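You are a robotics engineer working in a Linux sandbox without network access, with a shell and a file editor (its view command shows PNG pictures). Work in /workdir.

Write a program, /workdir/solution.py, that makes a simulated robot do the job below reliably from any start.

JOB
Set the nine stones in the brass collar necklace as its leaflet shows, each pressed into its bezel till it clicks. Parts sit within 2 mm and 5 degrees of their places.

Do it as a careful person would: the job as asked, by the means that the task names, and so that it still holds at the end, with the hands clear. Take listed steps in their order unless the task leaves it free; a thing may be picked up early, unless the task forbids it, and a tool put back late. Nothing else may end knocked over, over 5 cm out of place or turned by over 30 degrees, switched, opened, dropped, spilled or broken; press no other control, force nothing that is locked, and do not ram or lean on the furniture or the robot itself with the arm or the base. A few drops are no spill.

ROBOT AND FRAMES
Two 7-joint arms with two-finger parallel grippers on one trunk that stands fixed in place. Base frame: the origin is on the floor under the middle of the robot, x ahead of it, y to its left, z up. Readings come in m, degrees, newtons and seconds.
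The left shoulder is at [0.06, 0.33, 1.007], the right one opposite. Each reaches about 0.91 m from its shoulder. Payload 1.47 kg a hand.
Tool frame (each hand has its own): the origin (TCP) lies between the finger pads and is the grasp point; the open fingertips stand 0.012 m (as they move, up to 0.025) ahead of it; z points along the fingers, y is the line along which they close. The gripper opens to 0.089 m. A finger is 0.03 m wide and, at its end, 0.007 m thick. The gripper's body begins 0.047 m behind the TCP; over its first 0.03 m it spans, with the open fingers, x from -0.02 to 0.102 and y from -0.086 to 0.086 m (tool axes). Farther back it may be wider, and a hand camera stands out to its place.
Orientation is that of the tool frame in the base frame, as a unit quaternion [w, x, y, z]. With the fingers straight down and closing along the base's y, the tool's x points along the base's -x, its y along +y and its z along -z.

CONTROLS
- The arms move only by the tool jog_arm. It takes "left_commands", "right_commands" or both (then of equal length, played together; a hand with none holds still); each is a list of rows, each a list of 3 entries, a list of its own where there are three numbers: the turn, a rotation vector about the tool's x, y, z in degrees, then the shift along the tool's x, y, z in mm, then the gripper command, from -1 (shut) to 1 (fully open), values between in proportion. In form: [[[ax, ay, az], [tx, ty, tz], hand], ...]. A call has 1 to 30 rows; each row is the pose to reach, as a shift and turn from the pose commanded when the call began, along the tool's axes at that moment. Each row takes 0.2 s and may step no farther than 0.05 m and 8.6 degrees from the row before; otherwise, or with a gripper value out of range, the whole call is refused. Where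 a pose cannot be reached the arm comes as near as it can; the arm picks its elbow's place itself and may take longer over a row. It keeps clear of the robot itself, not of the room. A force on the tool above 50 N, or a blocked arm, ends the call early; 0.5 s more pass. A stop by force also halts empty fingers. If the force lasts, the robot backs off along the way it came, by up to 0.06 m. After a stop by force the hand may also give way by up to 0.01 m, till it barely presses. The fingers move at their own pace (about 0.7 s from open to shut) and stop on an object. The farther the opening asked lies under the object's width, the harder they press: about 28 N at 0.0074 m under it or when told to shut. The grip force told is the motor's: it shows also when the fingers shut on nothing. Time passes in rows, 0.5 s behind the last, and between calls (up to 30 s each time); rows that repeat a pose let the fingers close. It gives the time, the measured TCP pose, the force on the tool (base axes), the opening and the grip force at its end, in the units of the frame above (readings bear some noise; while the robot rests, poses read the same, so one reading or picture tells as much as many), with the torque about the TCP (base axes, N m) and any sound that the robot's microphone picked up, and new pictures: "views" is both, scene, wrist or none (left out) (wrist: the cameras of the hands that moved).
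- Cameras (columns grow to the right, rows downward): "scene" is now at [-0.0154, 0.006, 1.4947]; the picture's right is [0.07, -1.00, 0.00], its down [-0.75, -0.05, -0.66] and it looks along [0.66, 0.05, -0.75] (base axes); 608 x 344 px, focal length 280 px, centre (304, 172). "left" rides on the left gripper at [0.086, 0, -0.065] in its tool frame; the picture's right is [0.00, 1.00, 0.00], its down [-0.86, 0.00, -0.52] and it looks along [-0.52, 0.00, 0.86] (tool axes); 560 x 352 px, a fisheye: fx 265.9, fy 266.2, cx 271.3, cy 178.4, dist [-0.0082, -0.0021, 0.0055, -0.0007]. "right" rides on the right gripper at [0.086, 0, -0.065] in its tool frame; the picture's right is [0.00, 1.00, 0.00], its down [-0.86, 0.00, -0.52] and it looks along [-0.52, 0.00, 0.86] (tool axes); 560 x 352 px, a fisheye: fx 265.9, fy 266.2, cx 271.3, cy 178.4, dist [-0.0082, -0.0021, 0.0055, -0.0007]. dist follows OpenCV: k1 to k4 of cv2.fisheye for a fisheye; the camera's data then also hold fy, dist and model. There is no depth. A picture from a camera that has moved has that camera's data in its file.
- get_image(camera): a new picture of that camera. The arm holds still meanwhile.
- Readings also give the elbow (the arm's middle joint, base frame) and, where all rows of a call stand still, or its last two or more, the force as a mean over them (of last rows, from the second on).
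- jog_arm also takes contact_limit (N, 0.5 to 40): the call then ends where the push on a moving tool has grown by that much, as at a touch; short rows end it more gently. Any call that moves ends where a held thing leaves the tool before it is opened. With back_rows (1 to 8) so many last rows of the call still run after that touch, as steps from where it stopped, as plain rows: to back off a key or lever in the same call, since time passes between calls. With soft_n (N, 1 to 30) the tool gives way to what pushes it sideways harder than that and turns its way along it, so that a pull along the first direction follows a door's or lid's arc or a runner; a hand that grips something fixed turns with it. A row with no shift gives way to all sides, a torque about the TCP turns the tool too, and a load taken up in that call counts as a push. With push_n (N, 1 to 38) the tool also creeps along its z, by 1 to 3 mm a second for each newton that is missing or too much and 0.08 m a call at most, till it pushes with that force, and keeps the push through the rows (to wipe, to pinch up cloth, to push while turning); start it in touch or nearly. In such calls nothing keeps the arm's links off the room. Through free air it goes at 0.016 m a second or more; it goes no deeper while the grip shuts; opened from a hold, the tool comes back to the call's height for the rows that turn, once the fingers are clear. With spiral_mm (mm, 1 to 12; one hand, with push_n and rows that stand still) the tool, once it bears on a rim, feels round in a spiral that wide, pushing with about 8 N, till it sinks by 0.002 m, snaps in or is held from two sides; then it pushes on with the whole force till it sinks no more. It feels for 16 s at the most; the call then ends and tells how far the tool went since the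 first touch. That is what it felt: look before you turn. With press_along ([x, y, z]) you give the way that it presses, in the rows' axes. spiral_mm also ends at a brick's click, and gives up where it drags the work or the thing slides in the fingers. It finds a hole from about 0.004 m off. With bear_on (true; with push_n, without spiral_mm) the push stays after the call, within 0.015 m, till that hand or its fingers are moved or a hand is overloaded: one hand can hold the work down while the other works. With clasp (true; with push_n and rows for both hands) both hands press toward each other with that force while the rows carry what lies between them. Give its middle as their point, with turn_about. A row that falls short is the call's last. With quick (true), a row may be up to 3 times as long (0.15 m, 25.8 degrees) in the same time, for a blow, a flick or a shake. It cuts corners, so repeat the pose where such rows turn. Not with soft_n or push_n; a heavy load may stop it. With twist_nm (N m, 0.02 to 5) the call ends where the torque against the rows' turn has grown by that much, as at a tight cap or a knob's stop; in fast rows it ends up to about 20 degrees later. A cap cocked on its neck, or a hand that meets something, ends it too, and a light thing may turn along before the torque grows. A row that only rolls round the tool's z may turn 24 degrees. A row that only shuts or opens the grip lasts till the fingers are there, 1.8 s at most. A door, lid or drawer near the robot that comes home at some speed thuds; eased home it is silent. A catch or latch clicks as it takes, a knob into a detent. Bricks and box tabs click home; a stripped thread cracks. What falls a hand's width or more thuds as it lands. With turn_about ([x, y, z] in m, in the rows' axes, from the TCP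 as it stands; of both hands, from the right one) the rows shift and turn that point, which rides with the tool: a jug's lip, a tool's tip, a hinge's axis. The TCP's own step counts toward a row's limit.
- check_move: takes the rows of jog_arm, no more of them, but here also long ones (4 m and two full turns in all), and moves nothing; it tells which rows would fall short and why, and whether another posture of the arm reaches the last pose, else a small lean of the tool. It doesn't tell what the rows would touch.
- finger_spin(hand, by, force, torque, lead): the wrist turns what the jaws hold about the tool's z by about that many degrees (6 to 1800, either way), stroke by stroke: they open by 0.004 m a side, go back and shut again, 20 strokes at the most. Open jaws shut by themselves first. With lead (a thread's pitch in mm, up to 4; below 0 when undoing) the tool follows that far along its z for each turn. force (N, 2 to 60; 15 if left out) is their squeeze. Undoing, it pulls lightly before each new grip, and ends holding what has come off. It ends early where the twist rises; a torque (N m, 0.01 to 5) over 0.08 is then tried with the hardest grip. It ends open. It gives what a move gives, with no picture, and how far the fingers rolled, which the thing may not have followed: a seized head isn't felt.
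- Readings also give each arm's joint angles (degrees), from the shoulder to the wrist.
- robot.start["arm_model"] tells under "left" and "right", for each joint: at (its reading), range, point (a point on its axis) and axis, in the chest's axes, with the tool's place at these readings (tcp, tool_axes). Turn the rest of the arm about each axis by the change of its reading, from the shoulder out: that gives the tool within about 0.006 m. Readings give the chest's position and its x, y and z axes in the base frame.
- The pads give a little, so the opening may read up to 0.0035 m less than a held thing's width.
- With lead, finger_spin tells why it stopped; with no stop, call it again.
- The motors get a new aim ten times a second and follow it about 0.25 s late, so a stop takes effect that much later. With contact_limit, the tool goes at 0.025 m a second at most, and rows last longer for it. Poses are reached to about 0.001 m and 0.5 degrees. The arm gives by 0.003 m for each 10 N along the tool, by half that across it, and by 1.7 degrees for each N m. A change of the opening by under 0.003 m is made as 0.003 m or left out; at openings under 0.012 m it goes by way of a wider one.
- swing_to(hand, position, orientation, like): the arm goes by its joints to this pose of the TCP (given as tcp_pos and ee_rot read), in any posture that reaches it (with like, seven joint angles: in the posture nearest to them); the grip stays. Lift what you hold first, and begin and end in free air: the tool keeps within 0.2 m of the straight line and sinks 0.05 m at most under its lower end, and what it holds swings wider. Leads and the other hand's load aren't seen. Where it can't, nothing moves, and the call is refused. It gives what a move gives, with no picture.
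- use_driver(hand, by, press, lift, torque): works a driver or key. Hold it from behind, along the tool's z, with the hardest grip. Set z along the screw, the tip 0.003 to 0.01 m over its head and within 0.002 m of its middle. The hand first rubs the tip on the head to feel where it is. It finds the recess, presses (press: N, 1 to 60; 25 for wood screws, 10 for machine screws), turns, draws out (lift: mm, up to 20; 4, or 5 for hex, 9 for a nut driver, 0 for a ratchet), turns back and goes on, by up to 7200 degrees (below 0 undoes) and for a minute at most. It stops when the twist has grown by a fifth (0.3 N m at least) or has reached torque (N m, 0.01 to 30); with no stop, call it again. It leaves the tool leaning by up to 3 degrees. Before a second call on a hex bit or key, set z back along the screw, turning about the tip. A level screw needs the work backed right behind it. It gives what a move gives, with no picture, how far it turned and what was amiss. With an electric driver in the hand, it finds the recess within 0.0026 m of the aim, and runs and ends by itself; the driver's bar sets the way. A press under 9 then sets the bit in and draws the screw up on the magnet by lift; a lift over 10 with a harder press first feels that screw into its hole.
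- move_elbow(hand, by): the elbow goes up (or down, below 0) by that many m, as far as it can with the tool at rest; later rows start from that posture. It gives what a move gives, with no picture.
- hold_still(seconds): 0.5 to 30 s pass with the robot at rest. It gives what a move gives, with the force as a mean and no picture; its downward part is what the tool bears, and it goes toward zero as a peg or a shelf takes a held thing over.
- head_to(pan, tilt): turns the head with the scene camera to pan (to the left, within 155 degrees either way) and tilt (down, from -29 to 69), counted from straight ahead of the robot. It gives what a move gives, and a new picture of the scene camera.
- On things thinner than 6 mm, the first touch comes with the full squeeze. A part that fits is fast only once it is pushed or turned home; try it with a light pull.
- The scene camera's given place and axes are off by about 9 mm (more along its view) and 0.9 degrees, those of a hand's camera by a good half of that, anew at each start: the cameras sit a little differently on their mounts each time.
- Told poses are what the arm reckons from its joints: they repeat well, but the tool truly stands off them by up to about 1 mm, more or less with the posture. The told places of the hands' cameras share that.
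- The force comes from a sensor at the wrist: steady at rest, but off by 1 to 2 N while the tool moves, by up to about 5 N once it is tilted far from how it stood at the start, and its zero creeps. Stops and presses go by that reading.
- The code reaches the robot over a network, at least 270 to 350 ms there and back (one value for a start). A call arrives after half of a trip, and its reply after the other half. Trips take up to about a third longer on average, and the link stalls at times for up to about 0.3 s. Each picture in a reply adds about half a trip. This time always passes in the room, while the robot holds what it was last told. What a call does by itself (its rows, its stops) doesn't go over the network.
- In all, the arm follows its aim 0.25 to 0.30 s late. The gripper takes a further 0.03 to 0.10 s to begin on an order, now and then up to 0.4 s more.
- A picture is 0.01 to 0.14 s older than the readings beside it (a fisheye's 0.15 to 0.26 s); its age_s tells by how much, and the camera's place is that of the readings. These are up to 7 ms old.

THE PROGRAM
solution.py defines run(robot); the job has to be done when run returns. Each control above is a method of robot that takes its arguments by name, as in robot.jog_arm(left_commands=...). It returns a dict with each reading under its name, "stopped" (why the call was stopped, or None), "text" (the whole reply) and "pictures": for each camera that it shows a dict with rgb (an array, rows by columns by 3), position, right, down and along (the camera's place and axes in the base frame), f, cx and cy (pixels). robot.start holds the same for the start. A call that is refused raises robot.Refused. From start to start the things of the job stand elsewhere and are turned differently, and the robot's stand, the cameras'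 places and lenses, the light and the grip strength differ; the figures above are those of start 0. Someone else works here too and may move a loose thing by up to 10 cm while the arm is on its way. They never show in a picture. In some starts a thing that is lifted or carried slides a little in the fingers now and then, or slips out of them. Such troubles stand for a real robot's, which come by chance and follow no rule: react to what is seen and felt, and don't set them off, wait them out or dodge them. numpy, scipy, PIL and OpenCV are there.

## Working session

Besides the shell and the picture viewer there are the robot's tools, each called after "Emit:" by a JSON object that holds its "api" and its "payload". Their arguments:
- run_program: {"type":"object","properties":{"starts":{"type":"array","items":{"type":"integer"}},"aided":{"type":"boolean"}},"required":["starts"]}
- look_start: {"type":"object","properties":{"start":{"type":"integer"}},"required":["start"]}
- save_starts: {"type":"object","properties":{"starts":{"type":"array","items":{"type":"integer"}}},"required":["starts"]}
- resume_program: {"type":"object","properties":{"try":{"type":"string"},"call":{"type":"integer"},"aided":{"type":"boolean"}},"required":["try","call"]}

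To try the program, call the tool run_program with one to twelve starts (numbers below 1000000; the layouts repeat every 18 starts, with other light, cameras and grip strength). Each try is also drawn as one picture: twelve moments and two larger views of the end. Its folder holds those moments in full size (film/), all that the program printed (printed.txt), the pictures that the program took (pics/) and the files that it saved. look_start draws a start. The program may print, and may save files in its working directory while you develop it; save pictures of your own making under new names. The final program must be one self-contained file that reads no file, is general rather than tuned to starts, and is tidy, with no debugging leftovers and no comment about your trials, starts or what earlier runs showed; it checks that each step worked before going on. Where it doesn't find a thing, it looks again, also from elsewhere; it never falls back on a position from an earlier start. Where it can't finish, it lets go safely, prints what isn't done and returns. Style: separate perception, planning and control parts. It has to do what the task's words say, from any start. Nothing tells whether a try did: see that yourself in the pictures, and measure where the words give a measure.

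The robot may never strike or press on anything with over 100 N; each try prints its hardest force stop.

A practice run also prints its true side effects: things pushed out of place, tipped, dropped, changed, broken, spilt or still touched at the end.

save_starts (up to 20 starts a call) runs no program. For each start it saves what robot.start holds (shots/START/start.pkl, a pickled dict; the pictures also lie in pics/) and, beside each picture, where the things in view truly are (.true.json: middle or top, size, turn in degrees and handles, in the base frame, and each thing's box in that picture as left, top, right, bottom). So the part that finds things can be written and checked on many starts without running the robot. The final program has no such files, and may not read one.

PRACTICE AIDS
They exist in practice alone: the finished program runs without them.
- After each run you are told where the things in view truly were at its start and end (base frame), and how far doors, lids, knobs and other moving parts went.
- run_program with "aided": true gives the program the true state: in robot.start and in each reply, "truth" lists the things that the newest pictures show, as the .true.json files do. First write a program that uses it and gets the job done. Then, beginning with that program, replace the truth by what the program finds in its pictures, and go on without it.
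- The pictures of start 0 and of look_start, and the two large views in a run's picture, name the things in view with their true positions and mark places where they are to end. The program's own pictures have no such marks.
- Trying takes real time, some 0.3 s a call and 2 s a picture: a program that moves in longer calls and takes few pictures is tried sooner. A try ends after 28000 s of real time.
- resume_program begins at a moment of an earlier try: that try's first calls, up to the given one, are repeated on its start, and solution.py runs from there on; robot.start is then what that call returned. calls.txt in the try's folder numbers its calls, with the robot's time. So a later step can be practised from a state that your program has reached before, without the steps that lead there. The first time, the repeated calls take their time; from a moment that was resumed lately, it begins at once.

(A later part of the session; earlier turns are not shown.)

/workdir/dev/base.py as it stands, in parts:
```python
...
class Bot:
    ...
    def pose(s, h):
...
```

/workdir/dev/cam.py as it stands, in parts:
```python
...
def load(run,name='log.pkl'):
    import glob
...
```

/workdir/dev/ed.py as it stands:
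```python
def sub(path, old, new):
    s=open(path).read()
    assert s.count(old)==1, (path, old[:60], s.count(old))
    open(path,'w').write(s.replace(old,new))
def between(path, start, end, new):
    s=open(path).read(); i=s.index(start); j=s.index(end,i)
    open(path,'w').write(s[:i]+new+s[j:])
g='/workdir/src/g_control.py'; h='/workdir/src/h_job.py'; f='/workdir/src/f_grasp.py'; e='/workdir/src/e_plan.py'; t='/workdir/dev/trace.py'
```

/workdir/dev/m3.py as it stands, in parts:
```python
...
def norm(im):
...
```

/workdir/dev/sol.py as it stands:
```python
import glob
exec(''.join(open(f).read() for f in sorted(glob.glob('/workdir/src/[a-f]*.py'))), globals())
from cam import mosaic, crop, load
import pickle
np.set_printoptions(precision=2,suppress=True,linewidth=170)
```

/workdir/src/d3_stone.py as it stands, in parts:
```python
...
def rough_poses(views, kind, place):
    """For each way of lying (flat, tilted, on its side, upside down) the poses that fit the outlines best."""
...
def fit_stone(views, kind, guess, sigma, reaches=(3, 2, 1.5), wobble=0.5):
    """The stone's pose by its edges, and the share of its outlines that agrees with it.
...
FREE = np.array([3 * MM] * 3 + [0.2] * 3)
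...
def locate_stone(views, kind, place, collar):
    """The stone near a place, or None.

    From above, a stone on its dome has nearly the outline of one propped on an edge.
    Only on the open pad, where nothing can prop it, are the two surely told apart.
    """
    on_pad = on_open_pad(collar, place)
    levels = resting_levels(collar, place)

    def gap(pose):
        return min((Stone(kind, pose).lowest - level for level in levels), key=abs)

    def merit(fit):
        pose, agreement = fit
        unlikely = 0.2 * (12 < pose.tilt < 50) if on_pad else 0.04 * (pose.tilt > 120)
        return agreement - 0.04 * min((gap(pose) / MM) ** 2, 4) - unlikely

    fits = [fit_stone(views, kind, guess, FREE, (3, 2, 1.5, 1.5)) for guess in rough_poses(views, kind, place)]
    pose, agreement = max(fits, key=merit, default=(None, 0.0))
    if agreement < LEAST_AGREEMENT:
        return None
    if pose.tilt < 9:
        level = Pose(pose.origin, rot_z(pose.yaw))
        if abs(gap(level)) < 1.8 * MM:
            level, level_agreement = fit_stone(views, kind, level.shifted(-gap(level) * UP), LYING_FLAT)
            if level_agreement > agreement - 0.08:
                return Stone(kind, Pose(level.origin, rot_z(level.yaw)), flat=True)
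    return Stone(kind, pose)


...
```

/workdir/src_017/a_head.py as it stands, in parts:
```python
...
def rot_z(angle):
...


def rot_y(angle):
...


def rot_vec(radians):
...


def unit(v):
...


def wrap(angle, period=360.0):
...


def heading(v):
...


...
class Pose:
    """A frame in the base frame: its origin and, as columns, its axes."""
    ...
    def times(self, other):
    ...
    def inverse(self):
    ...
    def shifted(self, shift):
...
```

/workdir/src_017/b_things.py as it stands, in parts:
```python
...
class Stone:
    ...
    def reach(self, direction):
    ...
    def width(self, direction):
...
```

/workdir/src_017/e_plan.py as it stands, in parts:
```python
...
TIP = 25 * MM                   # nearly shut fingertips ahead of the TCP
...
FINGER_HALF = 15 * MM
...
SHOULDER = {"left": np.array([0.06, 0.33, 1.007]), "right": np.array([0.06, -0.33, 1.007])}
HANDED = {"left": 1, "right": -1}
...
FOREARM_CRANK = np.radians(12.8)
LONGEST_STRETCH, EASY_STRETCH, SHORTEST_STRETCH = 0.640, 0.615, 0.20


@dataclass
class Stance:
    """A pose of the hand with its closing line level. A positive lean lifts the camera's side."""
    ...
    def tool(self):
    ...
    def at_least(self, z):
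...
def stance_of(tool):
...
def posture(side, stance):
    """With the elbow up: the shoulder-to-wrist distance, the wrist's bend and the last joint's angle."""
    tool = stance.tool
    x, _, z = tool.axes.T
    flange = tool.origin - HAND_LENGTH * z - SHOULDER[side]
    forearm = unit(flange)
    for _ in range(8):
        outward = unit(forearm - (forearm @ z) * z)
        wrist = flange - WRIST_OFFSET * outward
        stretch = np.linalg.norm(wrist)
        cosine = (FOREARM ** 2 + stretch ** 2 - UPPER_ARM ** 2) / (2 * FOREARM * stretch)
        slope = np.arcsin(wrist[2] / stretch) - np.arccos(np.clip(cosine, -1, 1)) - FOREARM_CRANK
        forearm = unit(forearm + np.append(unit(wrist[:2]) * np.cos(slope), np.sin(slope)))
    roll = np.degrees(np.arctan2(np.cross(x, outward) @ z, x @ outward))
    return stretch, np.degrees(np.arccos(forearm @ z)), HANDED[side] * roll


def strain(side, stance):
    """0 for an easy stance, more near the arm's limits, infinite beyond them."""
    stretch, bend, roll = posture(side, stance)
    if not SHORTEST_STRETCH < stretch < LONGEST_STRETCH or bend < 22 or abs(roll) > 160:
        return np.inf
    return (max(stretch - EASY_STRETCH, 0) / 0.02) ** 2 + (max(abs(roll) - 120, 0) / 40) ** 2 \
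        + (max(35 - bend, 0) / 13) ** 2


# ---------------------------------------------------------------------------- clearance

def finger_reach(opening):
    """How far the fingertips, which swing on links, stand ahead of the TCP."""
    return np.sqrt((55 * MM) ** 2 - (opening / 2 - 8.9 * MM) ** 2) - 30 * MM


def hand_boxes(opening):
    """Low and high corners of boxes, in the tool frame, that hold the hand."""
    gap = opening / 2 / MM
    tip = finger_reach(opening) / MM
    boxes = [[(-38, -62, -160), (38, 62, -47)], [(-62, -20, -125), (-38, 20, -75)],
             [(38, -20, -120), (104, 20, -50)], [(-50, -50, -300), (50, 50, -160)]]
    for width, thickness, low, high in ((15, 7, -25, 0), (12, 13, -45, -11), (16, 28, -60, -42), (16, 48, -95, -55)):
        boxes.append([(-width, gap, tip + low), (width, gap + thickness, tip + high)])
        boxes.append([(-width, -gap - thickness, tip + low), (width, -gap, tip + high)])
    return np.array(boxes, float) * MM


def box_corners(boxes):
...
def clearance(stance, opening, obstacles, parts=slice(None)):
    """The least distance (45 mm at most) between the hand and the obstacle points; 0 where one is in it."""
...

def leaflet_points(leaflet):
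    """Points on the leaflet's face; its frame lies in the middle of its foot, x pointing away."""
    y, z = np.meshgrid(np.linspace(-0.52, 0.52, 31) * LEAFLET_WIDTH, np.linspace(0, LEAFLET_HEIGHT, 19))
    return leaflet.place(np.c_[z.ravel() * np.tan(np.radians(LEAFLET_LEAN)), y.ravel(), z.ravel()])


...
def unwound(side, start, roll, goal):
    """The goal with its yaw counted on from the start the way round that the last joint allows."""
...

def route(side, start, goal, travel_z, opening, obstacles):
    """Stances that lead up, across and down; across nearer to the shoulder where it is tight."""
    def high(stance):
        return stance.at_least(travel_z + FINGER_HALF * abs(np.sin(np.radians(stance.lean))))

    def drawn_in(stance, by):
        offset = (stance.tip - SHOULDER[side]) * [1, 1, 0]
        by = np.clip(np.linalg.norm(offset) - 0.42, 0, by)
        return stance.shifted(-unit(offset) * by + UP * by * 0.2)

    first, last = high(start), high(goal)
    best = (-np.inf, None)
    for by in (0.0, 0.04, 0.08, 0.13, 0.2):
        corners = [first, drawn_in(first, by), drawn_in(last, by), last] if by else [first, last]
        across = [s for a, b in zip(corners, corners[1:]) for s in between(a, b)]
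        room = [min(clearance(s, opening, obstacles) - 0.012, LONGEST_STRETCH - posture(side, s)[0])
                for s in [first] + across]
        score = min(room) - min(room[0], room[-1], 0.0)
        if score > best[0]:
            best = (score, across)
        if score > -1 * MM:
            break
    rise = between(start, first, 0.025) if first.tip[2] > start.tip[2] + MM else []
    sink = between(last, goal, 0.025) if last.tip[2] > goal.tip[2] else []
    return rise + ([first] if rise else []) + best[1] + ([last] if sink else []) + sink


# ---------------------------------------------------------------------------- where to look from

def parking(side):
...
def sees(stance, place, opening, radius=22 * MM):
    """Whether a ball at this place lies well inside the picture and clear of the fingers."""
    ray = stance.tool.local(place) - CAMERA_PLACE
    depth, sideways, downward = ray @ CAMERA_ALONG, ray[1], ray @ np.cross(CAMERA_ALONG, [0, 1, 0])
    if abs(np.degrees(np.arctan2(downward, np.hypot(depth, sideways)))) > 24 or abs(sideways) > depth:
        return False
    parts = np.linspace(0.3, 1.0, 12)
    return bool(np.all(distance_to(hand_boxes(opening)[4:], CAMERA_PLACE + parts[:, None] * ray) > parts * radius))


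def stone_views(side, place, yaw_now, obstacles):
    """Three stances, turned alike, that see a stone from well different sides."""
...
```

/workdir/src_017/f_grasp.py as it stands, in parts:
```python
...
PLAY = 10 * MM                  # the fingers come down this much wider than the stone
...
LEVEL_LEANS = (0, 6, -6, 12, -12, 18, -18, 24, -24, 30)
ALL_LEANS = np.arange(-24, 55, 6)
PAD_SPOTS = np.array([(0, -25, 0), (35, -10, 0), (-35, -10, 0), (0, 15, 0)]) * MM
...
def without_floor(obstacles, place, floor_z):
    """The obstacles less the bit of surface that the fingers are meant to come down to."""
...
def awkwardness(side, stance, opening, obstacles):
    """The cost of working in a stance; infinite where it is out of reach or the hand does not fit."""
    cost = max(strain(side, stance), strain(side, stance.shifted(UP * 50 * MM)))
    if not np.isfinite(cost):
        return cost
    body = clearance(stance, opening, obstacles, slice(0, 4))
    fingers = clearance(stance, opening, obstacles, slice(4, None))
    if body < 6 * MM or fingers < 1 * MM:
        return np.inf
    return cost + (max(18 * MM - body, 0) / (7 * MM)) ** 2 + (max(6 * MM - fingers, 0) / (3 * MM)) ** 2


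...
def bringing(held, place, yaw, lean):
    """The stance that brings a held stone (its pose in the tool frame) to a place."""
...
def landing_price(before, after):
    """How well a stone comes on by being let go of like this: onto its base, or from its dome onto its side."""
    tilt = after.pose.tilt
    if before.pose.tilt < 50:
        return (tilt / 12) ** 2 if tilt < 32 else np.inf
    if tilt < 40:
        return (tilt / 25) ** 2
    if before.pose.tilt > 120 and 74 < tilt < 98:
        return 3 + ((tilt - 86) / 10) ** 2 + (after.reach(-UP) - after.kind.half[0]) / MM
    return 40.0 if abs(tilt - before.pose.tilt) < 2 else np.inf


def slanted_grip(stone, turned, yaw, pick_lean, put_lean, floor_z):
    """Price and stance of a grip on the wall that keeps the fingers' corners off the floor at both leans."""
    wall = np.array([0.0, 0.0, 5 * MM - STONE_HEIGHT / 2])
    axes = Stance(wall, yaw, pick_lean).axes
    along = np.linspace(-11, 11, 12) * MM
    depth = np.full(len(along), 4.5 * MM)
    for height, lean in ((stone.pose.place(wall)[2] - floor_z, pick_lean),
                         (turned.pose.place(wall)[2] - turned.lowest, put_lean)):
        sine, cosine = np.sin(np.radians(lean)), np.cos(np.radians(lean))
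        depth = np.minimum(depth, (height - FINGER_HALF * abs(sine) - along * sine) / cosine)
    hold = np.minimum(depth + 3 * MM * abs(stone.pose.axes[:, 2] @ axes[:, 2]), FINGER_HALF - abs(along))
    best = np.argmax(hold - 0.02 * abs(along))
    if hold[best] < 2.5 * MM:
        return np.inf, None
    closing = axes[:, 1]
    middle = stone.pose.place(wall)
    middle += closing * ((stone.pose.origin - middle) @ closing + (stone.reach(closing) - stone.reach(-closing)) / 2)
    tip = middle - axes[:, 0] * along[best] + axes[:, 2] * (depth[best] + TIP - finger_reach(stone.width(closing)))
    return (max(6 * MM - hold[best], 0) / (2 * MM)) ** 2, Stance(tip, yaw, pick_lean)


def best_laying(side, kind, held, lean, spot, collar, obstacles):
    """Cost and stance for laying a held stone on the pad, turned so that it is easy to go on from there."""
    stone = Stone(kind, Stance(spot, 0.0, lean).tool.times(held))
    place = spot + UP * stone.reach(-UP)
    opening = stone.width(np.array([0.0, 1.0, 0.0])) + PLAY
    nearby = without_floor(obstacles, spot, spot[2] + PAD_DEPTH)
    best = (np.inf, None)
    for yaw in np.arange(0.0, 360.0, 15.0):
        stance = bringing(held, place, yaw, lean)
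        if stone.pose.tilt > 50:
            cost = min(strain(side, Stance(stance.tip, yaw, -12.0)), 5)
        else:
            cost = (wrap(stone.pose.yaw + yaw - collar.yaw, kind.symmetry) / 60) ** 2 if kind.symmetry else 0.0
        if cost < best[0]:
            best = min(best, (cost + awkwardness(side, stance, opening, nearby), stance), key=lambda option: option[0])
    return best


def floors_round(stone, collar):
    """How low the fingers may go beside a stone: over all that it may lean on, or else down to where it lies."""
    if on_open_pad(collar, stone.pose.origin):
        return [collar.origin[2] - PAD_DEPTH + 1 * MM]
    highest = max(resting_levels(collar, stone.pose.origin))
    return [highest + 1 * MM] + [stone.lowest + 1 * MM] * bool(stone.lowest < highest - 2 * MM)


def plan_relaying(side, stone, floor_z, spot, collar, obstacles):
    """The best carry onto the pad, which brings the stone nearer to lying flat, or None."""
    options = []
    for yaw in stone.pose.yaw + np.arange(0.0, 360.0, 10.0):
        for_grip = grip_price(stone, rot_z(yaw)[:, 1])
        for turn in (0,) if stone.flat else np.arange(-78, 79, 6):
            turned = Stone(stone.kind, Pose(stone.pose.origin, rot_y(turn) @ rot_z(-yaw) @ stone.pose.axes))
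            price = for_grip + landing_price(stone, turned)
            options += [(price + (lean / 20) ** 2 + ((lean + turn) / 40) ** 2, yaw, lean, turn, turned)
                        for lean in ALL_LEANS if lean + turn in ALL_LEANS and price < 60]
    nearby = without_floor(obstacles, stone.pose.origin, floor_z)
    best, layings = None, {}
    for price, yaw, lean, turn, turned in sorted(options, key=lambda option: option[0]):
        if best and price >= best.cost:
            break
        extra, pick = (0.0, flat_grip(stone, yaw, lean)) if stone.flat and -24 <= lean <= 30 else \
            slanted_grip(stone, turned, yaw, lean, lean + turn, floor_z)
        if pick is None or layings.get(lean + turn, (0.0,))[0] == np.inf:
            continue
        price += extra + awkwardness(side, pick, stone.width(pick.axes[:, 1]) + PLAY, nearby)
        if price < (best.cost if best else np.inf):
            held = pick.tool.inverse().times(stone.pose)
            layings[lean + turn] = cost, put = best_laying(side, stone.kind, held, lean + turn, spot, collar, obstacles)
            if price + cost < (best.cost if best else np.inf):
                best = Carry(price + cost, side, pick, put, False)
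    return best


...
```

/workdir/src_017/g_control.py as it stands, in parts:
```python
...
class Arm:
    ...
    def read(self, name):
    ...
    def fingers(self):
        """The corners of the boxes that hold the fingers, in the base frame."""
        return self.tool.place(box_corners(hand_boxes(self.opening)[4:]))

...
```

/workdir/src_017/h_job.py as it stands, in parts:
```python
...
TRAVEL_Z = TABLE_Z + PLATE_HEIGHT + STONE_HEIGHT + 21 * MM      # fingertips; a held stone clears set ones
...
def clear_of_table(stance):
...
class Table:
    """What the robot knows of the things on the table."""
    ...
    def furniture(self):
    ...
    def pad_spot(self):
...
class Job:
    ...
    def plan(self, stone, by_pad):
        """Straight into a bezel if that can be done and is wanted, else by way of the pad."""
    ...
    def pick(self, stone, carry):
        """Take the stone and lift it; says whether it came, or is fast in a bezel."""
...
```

```bash
cd /workdir/dev; python3 - <<'EOF'
from ed import *
d='/workdir/src/d3_stone.py'
sub(d,'''    fits = [fit_stone(views, kind, guess, FREE, (3, 2, 1.5, 1.5)) for guess in rough_poses(views, kind, place)]
''','''    guesses = rough_poses(views, kind, place)
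    guesses += [guess.shifted(-gap(guess) * UP) for guess in guesses if guess.tilt < 5]
    fits = [fit_stone(views, kind, guess, FREE, (3, 2, 1.5, 1.5)) for guess in guesses]
''')
# hand hull
sub(e,'''    boxes = [[(-38, -62, -160), (38, 62, -47)], [(-62, -20, -125), (-38, 20, -75)],
             [(38, -20, -120), (104, 20, -50)], [(-50, -50, -300), (50, 50, -160)]]
''','''    boxes = [[(-25, -62, -77), (25, 62, -47)], [(-38, -62, -160), (38, 62, -77)], [(-60, -20, -125), (-38, 20, -77)],
             [(25, -20, -120), (104, 20, -50)], [(-50, -50, -300), (50, 50, -160)]]
''')
sub(e,'''# ---------------------------------------------------------------------------- clearance

''','''# ---------------------------------------------------------------------------- clearance

BODY, FINGERS = slice(0, 5), slice(5, None)         # of the hand's boxes


''')
sub(e,'hand_boxes(opening)[4:]','hand_boxes(opening)[FINGERS]')
sub(g,'hand_boxes(self.opening)[4:]','hand_boxes(self.opening)[FINGERS]')
sub(e,'''def leaflet_points(leaflet):''','''def lowest_corner(stance, opening, parts):
    return stance.tool.place(box_corners(hand_boxes(opening)[parts]))[..., 2].min()


def leaflet_points(leaflet):''')
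sub(f,'''    body = clearance(stance, opening, obstacles, slice(0, 4))
    fingers = clearance(stance, opening, obstacles, slice(4, None))
''','''    body = min(clearance(stance, opening, obstacles, BODY), lowest_corner(stance, opening, BODY) - TABLE_Z - BOARD_HEIGHT)
    fingers = clearance(stance, opening, obstacles, FINGERS)
''')
sub(f,'ALL_LEANS = np.arange(-24, 55, 6)','''ALL_LEANS = np.arange(-30, 67, 6)
LONGEST_FALL = 5 * MM           # of a stone that is let go where steeply leaning fingers touch the pad''')
sub(f,'''    return 40.0 if abs(tilt - before.pose.tilt) < 2 else np.inf
''','''    return 40.0 if abs(tilt - before.pose.tilt) < 2 else np.inf
''')
between(f,'def slanted_grip(','def floors_round(','''def slanted_grip(stone, turned, yaw, pick_lean, put_lean, floor_z):
    """Price and stance of a grip on the wall that keeps the fingers' corners off the floor at both leans."""
    wall = np.array([0.0, 0.0, 5 * MM - STONE_HEIGHT / 2])
    axes = Stance(wall, yaw, pick_lean).axes
    along, fall = np.array(list(product(np.linspace(-11, 11, 12) * MM, np.linspace(0, LONGEST_FALL, 5)))).T
    depth = np.full(len(along), 4.5 * MM)
    for height, lean in ((stone.pose.place(wall)[2] - floor_z, pick_lean),
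                         (turned.pose.place(wall)[2] - turned.lowest + fall, put_lean)):
        sine, cosine = np.sin(np.radians(lean)), np.cos(np.radians(lean))
        depth = np.minimum(depth, (height - FINGER_HALF * abs(sine) - along * sine) / cosine)
    hold = np.minimum(depth + 3 * MM * abs(stone.pose.axes[:, 2] @ axes[:, 2]), FINGER_HALF - abs(along))
    price = np.where(hold < 2.5 * MM, np.inf, (np.maximum(6 * MM - hold, 0) / (1.5 * MM)) ** 2 + (fall / (3 * MM)) ** 2)
    best = np.argmin(price - (hold - 0.02 * abs(along)))
    if not np.isfinite(price[best]):
        return np.inf, None
    closing = axes[:, 1]
    middle = stone.pose.place(wall)
    middle += closing * ((stone.pose.origin - middle) @ closing + (stone.reach(closing) - stone.reach(-closing)) / 2)
    tip = middle - axes[:, 0] * along[best] + axes[:, 2] * (depth[best] + TIP - finger_reach(stone.width(closing)))
    return price[best], Stance(tip, yaw, pick_lean)


def best_laying(side, kind, held, lean, spot, collar, obstacles):
    """Cost and stance for laying a held stone on the pad, turned so that it is easy to go on from there."""
    stone = Stone(kind, Stance(spot, 0.0, lean).tool.times(held))
    opening = stone.width(np.array([0.0, 1.0, 0.0])) + PLAY
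    place = spot + UP * max(stone.reach(-UP), stone.pose.origin[2] - lowest_corner(Stance(spot, 0.0, lean), opening, FINGERS))
    nearby = without_floor(obstacles, spot, spot[2] + PAD_DEPTH)
    best = (np.inf, None)
    for yaw in np.arange(0.0, 360.0, 15.0):
        stance = bringing(held, place, yaw, lean)
        if stone.pose.tilt > 50:
            cost = min(strain(side, Stance(stance.tip, yaw, -12.0)), 5)
        else:
            cost = (wrap(stone.pose.yaw + yaw - collar.yaw, kind.symmetry) / 60) ** 2 if kind.symmetry else 0.0
        if cost < best[0]:
            best = min(best, (cost + awkwardness(side, stance, opening, nearby), stance), key=lambda option: option[0])
    return best


''')
sub(f,'np.arange(-78, 79, 6)','np.arange(-96, 97, 6)')
# wrist
sub(e,'''    """With the elbow up: the shoulder-to-wrist distance, the wrist's bend and the last joint's angle."""''',
'''    """With the elbow up: the shoulder-to-wrist distance, the wrist's bend, the last joint's angle, the forearm's twist."""''')
sub(e,'''    return stretch, np.degrees(np.arccos(forearm @ z)), HANDED[side] * roll
''','''    twist = np.arccos(np.clip(unit(np.cross(forearm, z)) @ unit(np.cross(UP, forearm)), -1, 1))
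    return stretch, np.degrees(np.arccos(forearm @ z)), HANDED[side] * roll, np.degrees(twist)
''')
sub(e,'''    stretch, bend, roll = posture(side, stance)
    if not SHORTEST_STRETCH < stretch < LONGEST_STRETCH or bend < 22 or abs(roll) > 160:
        return np.inf
    return (max(stretch - EASY_STRETCH, 0) / 0.02) ** 2 + (max(abs(roll) - 120, 0) / 40) ** 2 \\
        + (max(35 - bend, 0) / 13) ** 2
''','''    stretch, bend, roll, twist = posture(side, stance)
    if not SHORTEST_STRETCH < stretch < LONGEST_STRETCH or bend < 22 or abs(roll) > 160 or twist > 105:
        return np.inf
    return (max(stretch - EASY_STRETCH, 0) / 0.02) ** 2 + (max(abs(roll) - 120, 0) / 40) ** 2 \\
        + (max(35 - bend, 0) / 13) ** 2 + (max(twist - 70, 0) / 20) ** 2
''')
EOF
cat > kin.py <<'EOF'
from sol import *
M=pickle.load(open('/workdir/shots/0/start.pkl','rb'))['arm_model']
CH=np.array([0,0,1.0068])
def fk(side,q):
    m=M[side]; R=np.eye(3); t=np.zeros(3); P=[];A=[]
    for p,a,d in zip(m['point'],m['axis'],np.radians(q-np.array(m['at']))):
        p=R@p+t; a=unit(R@np.array(a)); P.append(p);A.append(a)
        r=rot_vec(a*d); R=r@R; t=r@(t-p)+p
    o=R@m['tcp']+t; ax=R@np.array(m['tool_axes']).T
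    J=np.array([np.r_[np.cross(a,o-p),a] for p,a in zip(P,A)]).T
    return Pose(o+CH,ax),J,np.array(P)+CH
def track(side,q,tool,n=6):
    lim=np.array(M[side]['range'])
    for _ in range(n):
        T,J,_=fk(side,q); e=np.r_[tool.origin-T.origin,Rotation.from_matrix(tool.axes@T.axes.T).as_rotvec()]
        W=np.diag([1,1,1,.3,.3,.3]); J=W@J; e=W@e
        d=np.degrees(J.T@np.linalg.solve(J@J.T+1e-4*np.eye(6),e)); d*=min(1,12/abs(d).max())
        q=np.clip(q+d,lim[:,0],lim[:,1])
    return q,np.linalg.norm(e)
def nominal(side,st):
    q=np.array([-HANDED[side]*heading(st.tip-SHOULDER[side]),0,0,100,0,80,posture(side,st)[2]],float)
    for k in range(12):
        q[0]+=q[2]*.5; q[2]*=.5; q,e=track(side,q,st.tool,4)
    return q,e
if __name__=='__main__':
    for st in (Stance(np.array([.5878,.1104,.7836]),-165,54),Stance(np.array([.5803,.1094,.7834]),-120,54),Stance(np.array([.5803,.1094,.7834]),-120,0)):
        print(np.array(posture('left',st)),*nominal('left',st))
    q,_=nominal('left',Stance(np.array([.5718,.1,.808]),57,-6))
    cur=Stance(np.array([.5718,.1,.808]),57,-6)
    for goal in (Stance(np.array([.5876,.1108,.8077]),-165,54),Stance(np.array([.6355,.0139,.815]),-120,0)):
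        goal=unwound('left',cur,q[6],goal)
        for s in route('left',cur,goal,0.808,0.03,np.zeros((0,3))): q,e=track('left',q,s.tool); print(round(s.yaw),round(s.lean),q.round(),round(e,4))
        cur=goal
EOF
python3 kin.py
```

```text
[  0.41  39.12 143.93 106.03] [  33.49   24.38   -0.01  125.89 -106.04   39.06  143.89] 2.4309319760919984e-13
[  0.52  71.82 136.5   56.  ] [ 43.11  41.93   0.    95.91 -56.05  71.78 136.51] 2.6604472179886007e-14
[ 0.49 46.2  82.98  0.  ] [ 22.97  29.17  -0.   104.77  -0.01  46.07  82.97] 1.6768398103570965e-15
57 -6 [ 26.  26.   0. 106.  -8.  48. -91.] 0.0
57 -6 [ 26.  26.   0. 106.  -8.  48. -91.] 0.0
64 -3 [ 25.  26.   0. 105.  -4.  49. -88.] 0.0
72 0 [ 24.  26.   0. 105.   0.  49. -85.] 0.0
79 3 [ 23.  26.   0. 105.   5.  48. -82.] 0.0
86 7 [ 21.  25.   0. 107.   9.  46. -78.] 0.0
93 10 [ 21.  24.   0. 109.  13.  44. -75.] 0.0
101 13 [ 20.  22.   0. 112.  17.  40. -72.] 0.0
108 16 [ 19.  21.   1. 116.  22.  36. -69.] 0.0
115 19 [ 19.  19.   1. 119.  26.  30. -67.] 0.0
122 22 [ 19.  18.   2. 123.  32.  24. -64.] 0.0
130 26 [ 19.  17.   4. 126.  38.  18. -62.] 0.0
137 29 [ 18.  16.   6. 129.  45.  10. -61.] 0.0
144 32 [ 17.  17.  10. 131.  53.   2. -62.] 0.0
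151 35 [ 11.  18.  21. 131.  65.  -8. -66.] 0.0
159 38 [ -4.  24.  40. 131.  64. -22. -62.] 0.0
166 41 [ -5.  29.  45. 132.  62. -34. -54.] 0.0
173 45 [ -1.  33.  45. 130.  63. -44. -49.] 0.0
180 48 [  3.  37.  44. 127.  65. -53. -44.] 0.0
188 51 [  8.  42.  42. 122.  68. -62. -41.] 0.0
195 54 [ 13.  47.  40. 116.  71. -69. -38.] 0.0
195 54 [ 13.  47.  40. 116.  71. -69. -38.] 0.0
195 54 [ 14.  49.  39. 116.  70. -69. -37.] 0.0
195 54 [ 13.  47.  40. 116.  71. -69. -38.] 0.0
195 54 [ 13.  47.  40. 116.  71. -69. -38.] 0.0
200 48 [ 15.  49.  41. 104.  83. -68. -48.] 0.0
205 42 [ 16.  53.  43.  91.  92. -69. -58.] 0.0
210 36 [ 18.  59.  45.  75. 100. -73. -68.] 0.0
215 30 [ 21.  66.  47.  56. 105. -78. -77.] 0.0
220 24 [ 26.  76.  53.  32. 104. -85. -87.] 0.0105
225 18 [ 24.  77.  59.  32. 103. -87. -84.] 0.034
230 12 [ 22.  78.  65.  32. 101. -89. -82.] 0.0568
235 6 [ 20.  79.  70.  32. 100. -90. -80.] 0.0773
240 0 [ 19.  80.  75.  32.  99. -91. -77.] 0.095
```

```bash
cd /workdir/dev; python3 - <<'EOF'
from ed import *
between(e,'def route(','''    rise = between(start, first''','''def route(side, start, goal, travel_z, opening, obstacles):
    """Stances that lead up, across and down; across upright or nearer to the shoulder where it is tight."""
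    def high(stance):
        return stance.at_least(travel_z + FINGER_HALF * abs(np.sin(np.radians(stance.lean))))

    def drawn_in(stance, by, upright):
        offset = (stance.tip - SHOULDER[side]) * [1, 1, 0]
        by = np.clip(np.linalg.norm(offset) - 0.42, 0, by)
        return Stance(stance.tip - unit(offset) * by + UP * by * 0.2, stance.yaw, 0.0 if upright else stance.lean)

    def margin(stance):
        stretch, bend, _, twist = posture(side, stance)
        return min(clearance(stance, opening, obstacles) - 0.012, LONGEST_STRETCH - stretch,
                   min(bend - LEAST_BEND, MOST_TWIST - twist) * 2 * MM)

    first, last = high(start), high(goal)
    best = (-np.inf, None)
    for by, upright in product((0.0, 0.04, 0.08, 0.13, 0.2), (False, True)):
        detour = [drawn_in(first, by, upright), drawn_in(last, by, upright)] if by or upright else []
        corners = [first] + detour + [last]
        across = [s for a, b in zip(corners, corners[1:]) for s in between(a, b)]
        room = [margin(stance) for stance in [first] + across]
        score = min(room) - min(room[0], room[-1], 0.0)
        if score > best[0]:
            best = (score, across)
        if score > -1 * MM:
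            break
''')
sub(e,"bend < 22 or abs(roll) > 160 or twist > 105:","bend < LEAST_BEND or twist > MOST_TWIST or abs(roll) > 160:")
sub(e,"LONGEST_STRETCH, EASY_STRETCH, SHORTEST_STRETCH = 0.640, 0.615, 0.20\n","LONGEST_STRETCH, EASY_STRETCH, SHORTEST_STRETCH = 0.640, 0.615, 0.20\nLEAST_BEND, MOST_TWIST = 22.0, 105.0        # beyond these the wrist flips over\n")
EOF
cat > r5.py <<'EOF'
from kin import *
import json,sys,time
from multiprocessing import Pool
exec(open('/workdir/src/g_control.py').read()); exec(open('/workdir/src/h_job.py').read())
def world(s):
    d=json.load(open(sorted(glob.glob(f'/workdir/shots/{s}/pics/*scene*.true.json'))[0])); d=d if isinstance(d,list) else d['things']
    c=[t for t in d if 'setting block' in t['name']][0]; lt=[t for t in d if 'leaflet' in t['name']]
    lt=min(lt,key=lambda t:abs(t['centre'][1]-c['centre'][1]))
    collar=Pose(np.append(c['centre'][:2]-(rot_z(c['yaw'])[:2,:2]@BLOCK_CENTRE),0.772),rot_z(c['yaw']))
    lp=Pose(np.array(lt['centre'][:2]+[0.74]),rot_z(lt['yaw']+90)); lp=lp.shifted(lp.axes[:,0]*-0.095)
    return Table(collar,lp,np.array([[.3,-.4],[.9,.5]],np.float32)+[0,c['centre'][1]])
class J(Job):
    def __init__(s,t,side): s.table=t; s.arm=type('A',(),{'side':side})
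def drive(side,q,cur,goal,t,log):
    goal=unwound(side,cur,q[6],goal); L=leaflet_points(t.leaflet)
    for s in route(side,cur,goal,TRAVEL_Z,0.03,L):
        q,e=track(side,q,s.tool); log.append((q[5],abs(q[2]),e,clearance(s,0.03,L),lowest_corner(s,0.03,BODY)))
    return q,goal
def work(s):
    rng=np.random.default_rng(s); t=world(s); out=[]
    for k,kind in enumerate(KINDS):
        t.done=[(K,a) for K in KINDS[:k+1] for a in K.bezel_angles]; t.done.pop(-1-int(rng.integers(len(kind.bezel_angles))))
        spot=t.pad_spot(); st=Stone(kind,Pose(spot+UP*0.0075,rot_z(rng.uniform(0,360))@rot_y(rng.choice([179,160] if len(sys.argv)>1 else [179]))))
        line='%2d %-6s'%(s,kind.name)
        for step in range(3):
            t0=time.time()
            try: c=J(t,rng.choice(['left','right'])).plan(st,False)
            except Trouble as e: line+=' NONE'; break
            after=Stone(kind,c.put.tool.times(c.pick.tool.inverse().times(st.pose)))
            q,_=nominal(c.side,clear_of_table(c.pick)); log=[]
            q,cur=drive(c.side,q,clear_of_table(c.pick),clear_of_table(c.put),t,log)
            if not c.into_bezel:
                V=stone_views(c.side,after.pose.origin,cur.yaw,t.furniture()); q,cur=drive(c.side,q,cur,V[0] if V else parking(c.side),t,log)
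            log=np.array(log)
            line+=' | %4.1f %s %3d>%3d t%3.0f'%(c.cost,c.side[0],c.pick.lean,c.put.lean,after.pose.tilt)
            if not c.into_bezel: line+=' f%.0f'%((after.lowest-spot[2])/MM)
            if log[:,0].min()<15 or log[:,1].max()>45 or log[:,2].max()>.003 or log[:,3].min()<.006 or log[:,4].min()<0.8: line+=' !(%.0f %.0f %.3f %.3f %.3f)'%(log[:,0].min(),log[:,1].max(),log[:,2].max(),log[:,3].min(),log[:,4].min())
            if time.time()-t0>6: line+=' %.0fs'%(time.time()-t0)
            if c.into_bezel: break
            ax=after.pose.axes; n=ax[:,2]; goal=UP if after.pose.tilt<50 else unit(n*[1,1,0]) if after.pose.tilt<110 else n
            w=np.cross(n,goal); ax=rot_z(rng.normal(0,5))@rot_vec(unit(w)*np.arcsin(np.linalg.norm(w)))@ax
            st=Stone(kind,Pose(after.pose.origin,ax),after.pose.tilt<50); st.pose=st.pose.shifted(UP*(spot[2]-st.lowest))
        out.append(line)
    return '\n'.join(out)
if __name__=='__main__':
    for r in Pool(2).imap(work,range(18)): print(r,flush=True)
EOF
time OMP_NUM_THREADS=1 python3 r5.py
```

```text
multiprocessing.pool.RemoteTraceback: 
"""
Traceback (most recent call last):
  File "/workdir/dev/r5.py", line 20, in work
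    rng=np.random.default_rng(s); t=world(s); out=[]
                                    ~~~~~^^^
  File "/workdir/dev/r5.py", line 8, in world
    lt=min(lt,key=lambda t:abs(t['centre'][1]-c['centre'][1]))
ValueError: min() iterable argument is empty
"""

The above exception was the direct cause of the following exception:

Traceback (most recent call last):
  File "/workdir/dev/r5.py", line 46, in <module>
    for r in Pool(2).imap(work,range(18)): print(r,flush=True)
             ~~~~~~~~~~~~^^^^^^^^^^^^^^^^
ValueError: min() iterable argument is empty

real	0m1.577s
user	0m0.696s
sys	0m0.167s
```

```bash
cd /workdir/dev; python3 - <<'EOF'
from ed import *
sub('r5.py',"""lt=[t for t in d if 'leaflet' in t['name']]
    lt=min(lt,key=lambda t:abs(t['centre'][1]-c['centre'][1]))
""","""
    L=pickle.load(open(sorted(glob.glob(f'/workdir/runs/01[57]_start{s}/log.pkl'))[0],'rb'))
    lt=[t for e in L for t in e['truth'] if 'leaflet' in t['name'] and 'collar' in t['name'].lower()] or [t for e in L for t in e['truth'] if 'leaflet' in t['name']]
    lt=min(lt,key=lambda t:abs(t['centre'][1]-c['centre'][1]))
""")
EOF
time OMP_NUM_THREADS=1 python3 r5.py 2>&1 | tail -100
```

```text
<string>:1159: RuntimeWarning: invalid value encountered in arcsin
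<string>:1159: RuntimeWarning: invalid value encountered in arcsin
 0 purple | 10.2 r -24> 60 t 95 f0 !(38 58 0.000 0.045 0.820) |  4.6 l -18> 48 t 24 f-0 |  0.3 l   6>  6 t  0
 0 pink   | 10.0 r -24> 60 t 95 f2 |  4.3 r  -6> 54 t 30 f0 |  0.2 r   0>  0 t  0
 0 green  | 11.5 r -24> 60 t 95 f2 |  5.1 l  -6> 54 t 30 f0 !(18 52 0.000 0.045 0.832) |  2.9 r  18> 18 t  0
 0 white  |  7.5 l -18> 66 t 95 f0 !(38 52 0.000 0.045 0.808) |  3.5 r -12> 54 t 24 f0 |  1.8 l  12> 12 t  0
 0 red    |  7.9 l -18> 66 t 96 f1 !(38 58 0.000 0.045 0.808) |  4.0 l  -6> 54 t 30 f0 |  0.0 l   0>  0 t  0
 1 purple | 10.7 r -24> 60 t 97 f0 |  4.2 r -18> 48 t 24 f0 |  0.0 l   0>  0 t  0
 1 pink   |  9.7 l -24> 60 t 95 f2 |  3.7 r -12> 54 t 24 f0 |  0.0 l   0>  0 t  0
 1 green  | 11.3 r -24> 60 t 95 f2 !(20 48 0.000 0.035 0.820) |  4.8 r  -6> 54 t 30 f0 |  0.2 l   6>  6 t  0
 1 white  |  9.8 r -24> 60 t 95 f2 6s |  3.9 l -12> 54 t 24 f0 !(38 61 0.000 0.045 0.832) |  0.0 r   0>  0 t  0
 1 red    | 10.8 l -24> 60 t 97 f2 !(25 50 0.000 0.045 0.820) |  4.1 l  -6> 54 t 30 f0 |  0.0 r   0>  0 t  0
 2 purple |  9.4 l -30> 54 t 95 f0 |  4.0 l -18> 48 t 24 f0 |  0.0 l   0>  0 t  0
 2 pink   |  9.7 r -24> 60 t 95 f2 !(29 50 0.000 0.045 0.820) |  3.9 l -12> 54 t 24 f0 !(30 59 0.000 0.045 0.832) |  0.0 l   0>  0 t  0
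 2 green  | 11.3 l -24> 60 t 95 f2 |  4.8 l  -6> 54 t 30 f0 |  0.2 r   6>  6 t  0
 2 white  |  9.7 r -24> 60 t 95 f2 !(29 50 0.000 0.045 0.820) |  3.5 r -12> 54 t 24 f0 |  0.0 l   0>  0 t  0
 2 red    | 10.4 r -24> 60 t 95 f2 |  4.2 r  -6> 48 t 36 f-0 |  1.0 r  12> 12 t  0
 3 purple |  9.2 l -18> 66 t 95 f0 |  4.4 l -18> 42 t 30 f0 |  0.0 l   0>  0 t  0
 3 pink   |  7.6 r -18> 66 t 95 f0 !(49 48 0.000 0.045 0.808) |  3.9 l -12> 54 t 24 f0 |  0.0 l   0>  0 t  0
 3 green  |  8.5 r -18> 66 t 95 f1 !(53 46 0.000 0.045 0.808) |  5.3 r  -6> 54 t 30 f0 |  0.2 l  -6> -6 t  0
 3 white  |  7.6 r -18> 66 t 95 f0 |  3.9 l -12> 54 t 24 f0 |  0.0 r   0>  0 t  0
 3 red    |  9.1 l -18> 66 t 95 f1 |  4.1 r  -6> 54 t 30 f0 !(42 62 0.000 0.045 0.832) |  0.0 l   0>  0 t  0
 4 purple |  8.6 r -18> 66 t 95 f0 |  4.8 r  24>-30 t 36 f0 |  0.0 l   0>  0 t  0
 4 pink   |  7.9 r -18> 66 t 95 f0 |  3.8 r -12> 54 t 24 f0 |  0.0 l   0>  0 t  0
 4 green  |  8.8 r -18> 66 t 95 f1 | 11.1 l  -6> 54 t 36 f0 |  0.3 r   6>  6 t  0
 4 white  |  7.9 r -18> 66 t 95 f0 |  3.8 r -12> 54 t 24 f0 |  0.0 l   0>  0 t  0
 4 red    | 10.5 l -24> 60 t 95 f2 |  4.3 r  -6> 60 t 24 f0 |  0.1 r   0>  0 t  0
 5 purple |  8.4 l -18> 66 t 95 f0 |  5.0 r -12> 54 t 24 f0 |  0.0 r   0>  0 t  0
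 5 pink   |  9.7 r -24> 60 t 95 f2 |  3.6 l -12> 54 t 24 f0 !(17 50 0.000 0.045 0.832) |  0.0 l   0>  0 t  0
 5 green  |  8.6 l -18> 66 t 95 f1 |  5.4 l  -6> 54 t 30 f0 !(32 58 0.000 0.045 0.832) |  0.2 l   6>  6 t  0
 5 white  |  7.7 l -18> 66 t 95 f0 |  3.6 l -12> 54 t 24 f0 !(45 48 0.000 0.045 0.832) |  0.0 r   0>  0 t  0
 5 red    | 10.7 r -24> 60 t 96 f2 |  4.1 l  -6> 60 t 24 f-0 |  0.0 l   0>  0 t  0
 6 purple |  8.8 r -18> 66 t 97 f0 |  4.7 l  -6> 54 t 30 f0 |  1.0 l  12> 12 t  0
 6 pink   |  7.8 r -18> 66 t 95 f0 !(43 51 0.000 0.045 0.808) |  3.6 r -12> 54 t 24 f0 |  0.0 r   0>  0 t  0
 6 green  |  8.7 r -18> 66 t 95 f1 |  5.0 r  -6> 54 t 30 f0 !(22 56 0.000 0.045 0.832) |  1.4 l  -6> -6 t  0
 6 white  |  7.8 r -18> 66 t 95 f0 |  3.6 r -12> 54 t 24 f0 |  0.0 r   0>  0 t  0
 6 red    |  8.0 r -18> 66 t 95 f1 |  4.2 l  -6> 54 t 30 f0 !(18 46 0.000 0.045 0.832) |  0.0 l   0>  0 t  0
 7 purple |  9.6 r -18> 66 t 97 f0 !(22 48 0.000 0.045 0.808) |  4.1 r -18> 48 t 24 f-0 !(33 49 0.000 0.045 0.843) |  0.0 l   0>  0 t  0
 7 pink   |  7.9 r -18> 66 t 95 f0 !(43 51 0.000 0.045 0.808) |  3.6 l -12> 54 t 24 f0 |  0.0 l   0>  0 t  0
 7 green  |  8.6 l -18> 66 t 95 f1 |  5.4 l  -6> 54 t 30 f0 |  0.2 l   6>  6 t  0
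 7 white  |  8.0 r -18> 66 t 95 f0 |  3.5 r -12> 54 t 24 f0 |  0.0 l   0>  0 t  0
 7 red    |  8.6 r -18> 66 t 95 f1 !(30 49 0.000 0.045 0.808) |  4.0 l  -6> 60 t 24 f-0 |  0.0 l   0>  0 t  0
 8 purple | 10.1 l -24> 60 t 97 f-0 !(29 49 0.000 0.045 0.820) |  4.3 r -18> 42 t 30 f0 |  0.0 r   0>  0 t  0
 8 pink   |  8.2 r -18> 66 t 95 f0 !(35 51 0.000 0.045 0.808) 7s |  3.6 l -12> 54 t 24 f0 |  0.0 r   0>  0 t  0
 8 green  |  9.1 r -18> 66 t 95 f1 |  4.8 l  -6> 54 t 30 f0 |  0.2 r  -6> -6 t  0
 8 white  |  9.2 l -18> 66 t 95 f0 !(19 69 0.000 0.045 0.808) 8s |  3.6 l -12> 54 t 24 f0 |  0.0 l   0>  0 t  0
 8 red    |  8.4 r -18> 66 t 95 f1 |  4.3 l  -6> 48 t 36 f-0 |  0.0 r   0>  0 t  0
 9 purple | 11.7 r -30> 54 t 95 f2 |  4.4 l -18> 48 t 24 f-0 !(26 54 0.000 0.045 0.843) |  0.3 r   6>  6 t  0
 9 pink   | 11.6 r -30> 54 t 95 f2 |  5.2 r  -6> 54 t 30 f0 !(24 51 0.000 0.045 0.832) |  0.2 r   6>  6 t  0
 9 green  | 11.8 l -24> 60 t 97 f2 |  4.8 l  -6> 54 t 30 f0 !(24 55 0.000 0.045 0.832) |  0.3 l   6>  6 t  0
 9 white  | 11.6 r -30> 54 t 95 f2 |  3.9 l -12> 54 t 24 f0 |  0.2 r   6>  6 t  0
 9 red    | 10.6 l -24> 60 t 95 f2 |  5.8 r   6> 60 t 36 f-0 |  0.0 l   0>  0 t  0
10 purple |  8.5 l -18> 66 t 95 f0 |  4.3 l -18> 42 t 30 f0 !(23 50 0.000 0.045 0.854) |  0.0 r   0>  0 t  0
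10 pink   |  7.8 l -18> 66 t 95 f0 |  3.6 r -12> 54 t 24 f0 |  0.0 r   0>  0 t  0
10 green  |  8.7 l -18> 66 t 95 f1 !(17 53 0.000 0.045 0.808) |  5.1 l  -6> 54 t 30 f0 !(38 55 0.000 0.045 0.832) |  0.2 r  -6> -6 t  0
10 white  |  9.7 r -24> 60 t 95 f2 7s |  3.6 l -12> 54 t 24 f0 |  0.0 l   0>  0 t  0
10 red    |  8.0 l -18> 66 t 95 f1 |  4.2 r  -6> 54 t 30 f0 |  0.0 l   0>  0 t  0
11 purple |  9.6 r -30> 54 t 95 f0 |  4.1 l -18> 48 t 24 f0 |  0.0 l   0>  0 t  0
11 pink   |  9.9 r -24> 60 t 95 f2 |  3.6 l -12> 54 t 24 f0 |  0.0 r   0>  0 t  0
11 green  | 11.8 l -24> 60 t 97 f2 |  5.0 r  -6> 54 t 30 f0 |  0.4 r   6>  6 t  0
11 white  |  9.8 l -24> 60 t 95 f2 |  3.7 r -12> 54 t 24 f0 |  0.0 r   0>  0 t  0
11 red    | 10.6 l -24> 60 t 95 f2 |  4.3 l  -6> 54 t 30 f0 |  0.0 r   0>  0 t  0
12 purple |  8.3 r -18> 66 t 95 f0 |  4.4 r -18> 48 t 24 f-0 !(22 55 0.000 0.045 0.843) |  0.0 r   0>  0 t  0
12 pink   |  7.6 r -18> 66 t 95 f0 |  3.5 r -12> 54 t 24 f0 |  0.0 l   0>  0 t  0
12 green  |  8.6 l -18> 66 t 95 f1 |  5.3 r  -6> 48 t 36 f-0 !(24 51 0.000 0.045 0.843) |  0.3 l   6>  6 t  0
12 white  |  7.6 r -18> 66 t 95 f0 |  4.4 l -12> 54 t 24 f0 !(39 60 0.000 0.045 0.832) |  0.3 r   6>  6 t  0
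12 red    |  8.0 r -18> 66 t 96 f1 |  4.1 r  -6> 54 t 30 f0 |  0.0 l   0>  0 t  0
13 purple |  9.5 r -30> 54 t 95 f0 |  4.1 r -18> 48 t 24 f-0 !(18 48 0.000 0.045 0.843) |  0.0 l   0>  0 t  0
13 pink   |  9.8 r -24> 60 t 95 f2 |  3.6 r -12> 54 t 24 f0 |  0.0 l   0>  0 t  0
13 green  | 11.4 l -24> 60 t 95 f2 |  4.9 r  -6> 54 t 30 f0 |  0.2 l   6>  6 t  0
13 white  |  9.8 r -24> 60 t 95 f2 |  3.6 r -12> 54 t 24 f0 |  0.3 l   6>  6 t  0
13 red    | 10.7 l -24> 60 t 96 f2 |  4.2 r  -6> 54 t 30 f0 |  0.0 r   0>  0 t  0
14 purple |  9.4 r -30> 54 t 95 f0 !(18 55 0.000 0.045 0.832) |  5.2 l -18> 42 t 30 f0 |  0.0 l   0>  0 t  0
14 pink   |  7.7 l -18> 66 t 95 f0 |  4.9 r   0> 54 t 36 f0 |  1.0 r  12> 12 t  0
14 green  | 11.0 r -24> 60 t 95 f2 !(40 58 0.000 0.045 0.820) |  6.0 l  -6> 48 t 36 f-0 |  1.4 r  -6> -6 t  0
14 white  |  7.7 l -18> 66 t 95 f0 !(41 45 0.000 0.045 0.808) |  3.6 l -12> 54 t 24 f0 !(37 47 0.000 0.045 0.832) |  2.6 r  12> 12 t  0
14 red    |  8.1 l -18> 66 t 96 f1 |  5.1 r   0> 54 t 36 f0 !(38 48 0.000 0.045 0.832) |  0.0 l   0>  0 t  0
15 purple |  9.9 r -30> 54 t 95 f2 |  4.3 r -18> 48 t 24 f0 !(35 49 0.000 0.045 0.843) |  0.4 l   6>  6 t  0
15 pink   |  9.6 r -24> 60 t 95 f2 7s |  3.6 r -12> 54 t 24 f0 |  0.0 l   0>  0 t  0
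15 green  |  8.9 l -18> 66 t 97 f1 |  4.9 r  -6> 54 t 30 f0 |  0.2 r  -6> -6 t  0
15 white  |  7.8 l -18> 66 t 96 f0 !(45 53 0.000 0.045 0.808) |  3.5 l -12> 54 t 24 f0 |  0.0 r   0>  0 t  0
15 red    |  8.2 l -18> 66 t 96 f1 !(44 59 0.000 0.045 0.808) |  4.2 r  -6> 54 t 30 f0 |  0.0 l   0>  0 t  0
16 purple | 10.0 r -30> 54 t 97 f0 |  4.6 l -18> 48 t 24 f0 !(33 60 0.000 0.045 0.843) |  0.0 l   0>  0 t  0
16 pink   |  9.7 l -24> 60 t 95 f2 |  3.7 r -12> 54 t 24 f0 |  0.0 l   0>  0 t  0
16 green  | 11.5 r -24> 60 t 95 f2 |  5.0 r  -6> 54 t 30 f0 |  0.2 l   6>  6 t  0
16 white  |  9.8 l -24> 60 t 95 f2 |  3.7 r -12> 54 t 24 f0 |  0.0 r   0>  0 t  0
16 red    | 10.7 r -24> 60 t 95 f2 |  4.6 l  -6> 54 t 30 f0 !(33 66 0.000 0.045 0.832) |  0.0 r   0>  0 t  0
17 purple | 10.4 l -24> 66 t 91 f0 !(30 60 0.000 0.045 0.808) |  5.6 l  -6> 54 t 30 f0 !(41 53 0.000 0.045 0.832) |  2.0 l  12> 12 t  0
17 pink   |  7.6 r -18> 66 t 95 f0 !(17 54 0.000 0.045 0.808) |  4.9 l   6> 66 t 30 f0 |  0.3 l   6>  6 t  0
17 green  |  9.7 l -18> 66 t 95 f1 !(30 59 0.000 0.045 0.808) |  5.2 r  -6> 48 t 36 f0 |  0.2 r   6>  6 t  0
17 white  |  7.6 r -18> 66 t 95 f-0 |  3.5 r -12> 54 t 24 f0 |  0.3 r   6>  6 t  0
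17 red    |  8.0 r -18> 66 t 96 f1 !(47 54 0.000 0.045 0.808) |  5.0 l   6> 66 t 30 f0 !(27 48 0.000 0.045 0.808) |  0.0 r   0>  0 t  0
real	4m4.645s
user	6m22.875s
sys	0m2.406s
```

```bash
cd /workdir/dev; python3 - <<'EOF'
from kin import *
for s in HANDED: print(nominal(s,parking(s)))
# tool deviation while the elbow is swung back by the joints
rng=np.random.default_rng(0)
for st in (Stance(np.array([.58,.11,.81]),-120,0),Stance(np.array([.58,.11,.82]),-110,60),Stance(np.array([.58,.11,.82]),80,60),Stance(np.array([.4,.3,.81]),30,0)):
    q0,_=nominal('left',st); q=q0.copy()
    for j3 in (30,45,60,75):
        while q[2]<j3: q[0]-=2; q[2]+=2; q,e=track('left',q,st.tool)
        P=[fk('left',q+(q0-q)*u)[0] for u in np.linspace(0,1,11)]
        print(st.lean,q.round(),'dev',round(max(np.linalg.norm(stance_of(p).tip-st.tip) for p in P)/MM),'sink',round(max(st.tip[2]-stance_of(p).tip[2] for p in P)/MM))
EOF
```

```text
Still running in the background as job /tmp/bash_jobs.1000/4ebb76fb7976 (pid 4816).
```

```bash
kill -- -$(cat /tmp/bash_jobs.1000/4ebb76fb7976/pid); cd /workdir/dev; timeout 100 python3 -u - <<'EOF'
from kin import *
for s in HANDED: print(nominal(s,parking(s)))
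for st in (Stance(np.array([.58,.11,.81]),-120,0),Stance(np.array([.58,.11,.82]),-110,60),Stance(np.array([.58,.11,.82]),80,60),Stance(np.array([.4,.3,.81]),30,0)):
    q0,_=nominal('left',st); q=q0.copy()
    for j3 in (30,45,60,75):
        for _ in range(100):
            if q[2]>=j3: break
            n=np.linalg.svd(fk('left',q)[1])[2][-1]; q=q+2*n*np.sign(n[2]); q,e=track('left',q,st.tool,2)
        P=[fk('left',q+(q0-q)*u)[0] for u in np.linspace(0,1,11)]
        print(st.lean,q.round(),'dev',round(max(np.linalg.norm(stance_of(p).tip-st.tip) for p in P)/MM),'sink',round(max(st.tip[2]-stance_of(p).tip[2] for p in P)/MM))
EOF
```

```text
(array([ -25.02,  -28.31,   -0.  ,  138.89,   -0.  ,   69.42, -130.02]), np.float64(5.380119945223416e-16))
(array([ -25.03,  -28.34,   -0.  ,  138.92,    0.  ,   69.43, -130.02]), np.float64(8.787161662127333e-16))
0 [ -3.  30.  30. 103. -19.  51.  95.] dev 10 sink 9
0 [-16.  36.  46. 103. -31.  55. 103.] dev 27 sink 23
0 [-26.  45.  61. 101. -44.  61. 111.] dev 57 sink 47
0 [-33.  59.  75. 100. -60.  73. 118.] dev 106 sink 82
60 [ 25.  52.  31.  81. -70. 101. 142.] dev 10 sink 9
60 [ 16.  58.  45.  80. -80. 109. 144.] dev 23 sink 20
60 [  9.  66.  60.  80. -92. 119. 145.] dev 41 sink 35
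60 [   4.   77.   76.   81. -107.  130.  143.] dev 66 sink 56
60 [ -24.   41.   31.  103.   46.   61. -129.] dev 14 sink 12
60 [ -36.   48.   46.  104.   33.   55. -122.] dev 37 sink 31
60 [ -47.   59.   60.  105.   14.   49. -109.] dev 80 sink 65
60 [-56.  81.  76. 105. -20.  51. -87.] dev 161 sink 115
0 [ -24.  -13.   30.  153.   10.   38. -153.] dev 3 sink 0
0 [ -39.  -16.   46.  153.   18.   40. -158.] dev 8 sink 0
0 [ -53.  -21.   60.  152.   28.   42. -166.] dev 20 sink 0
0 [ -65.  -33.   72.  151.   43.   50. -175.] dev 44 sink 0
```

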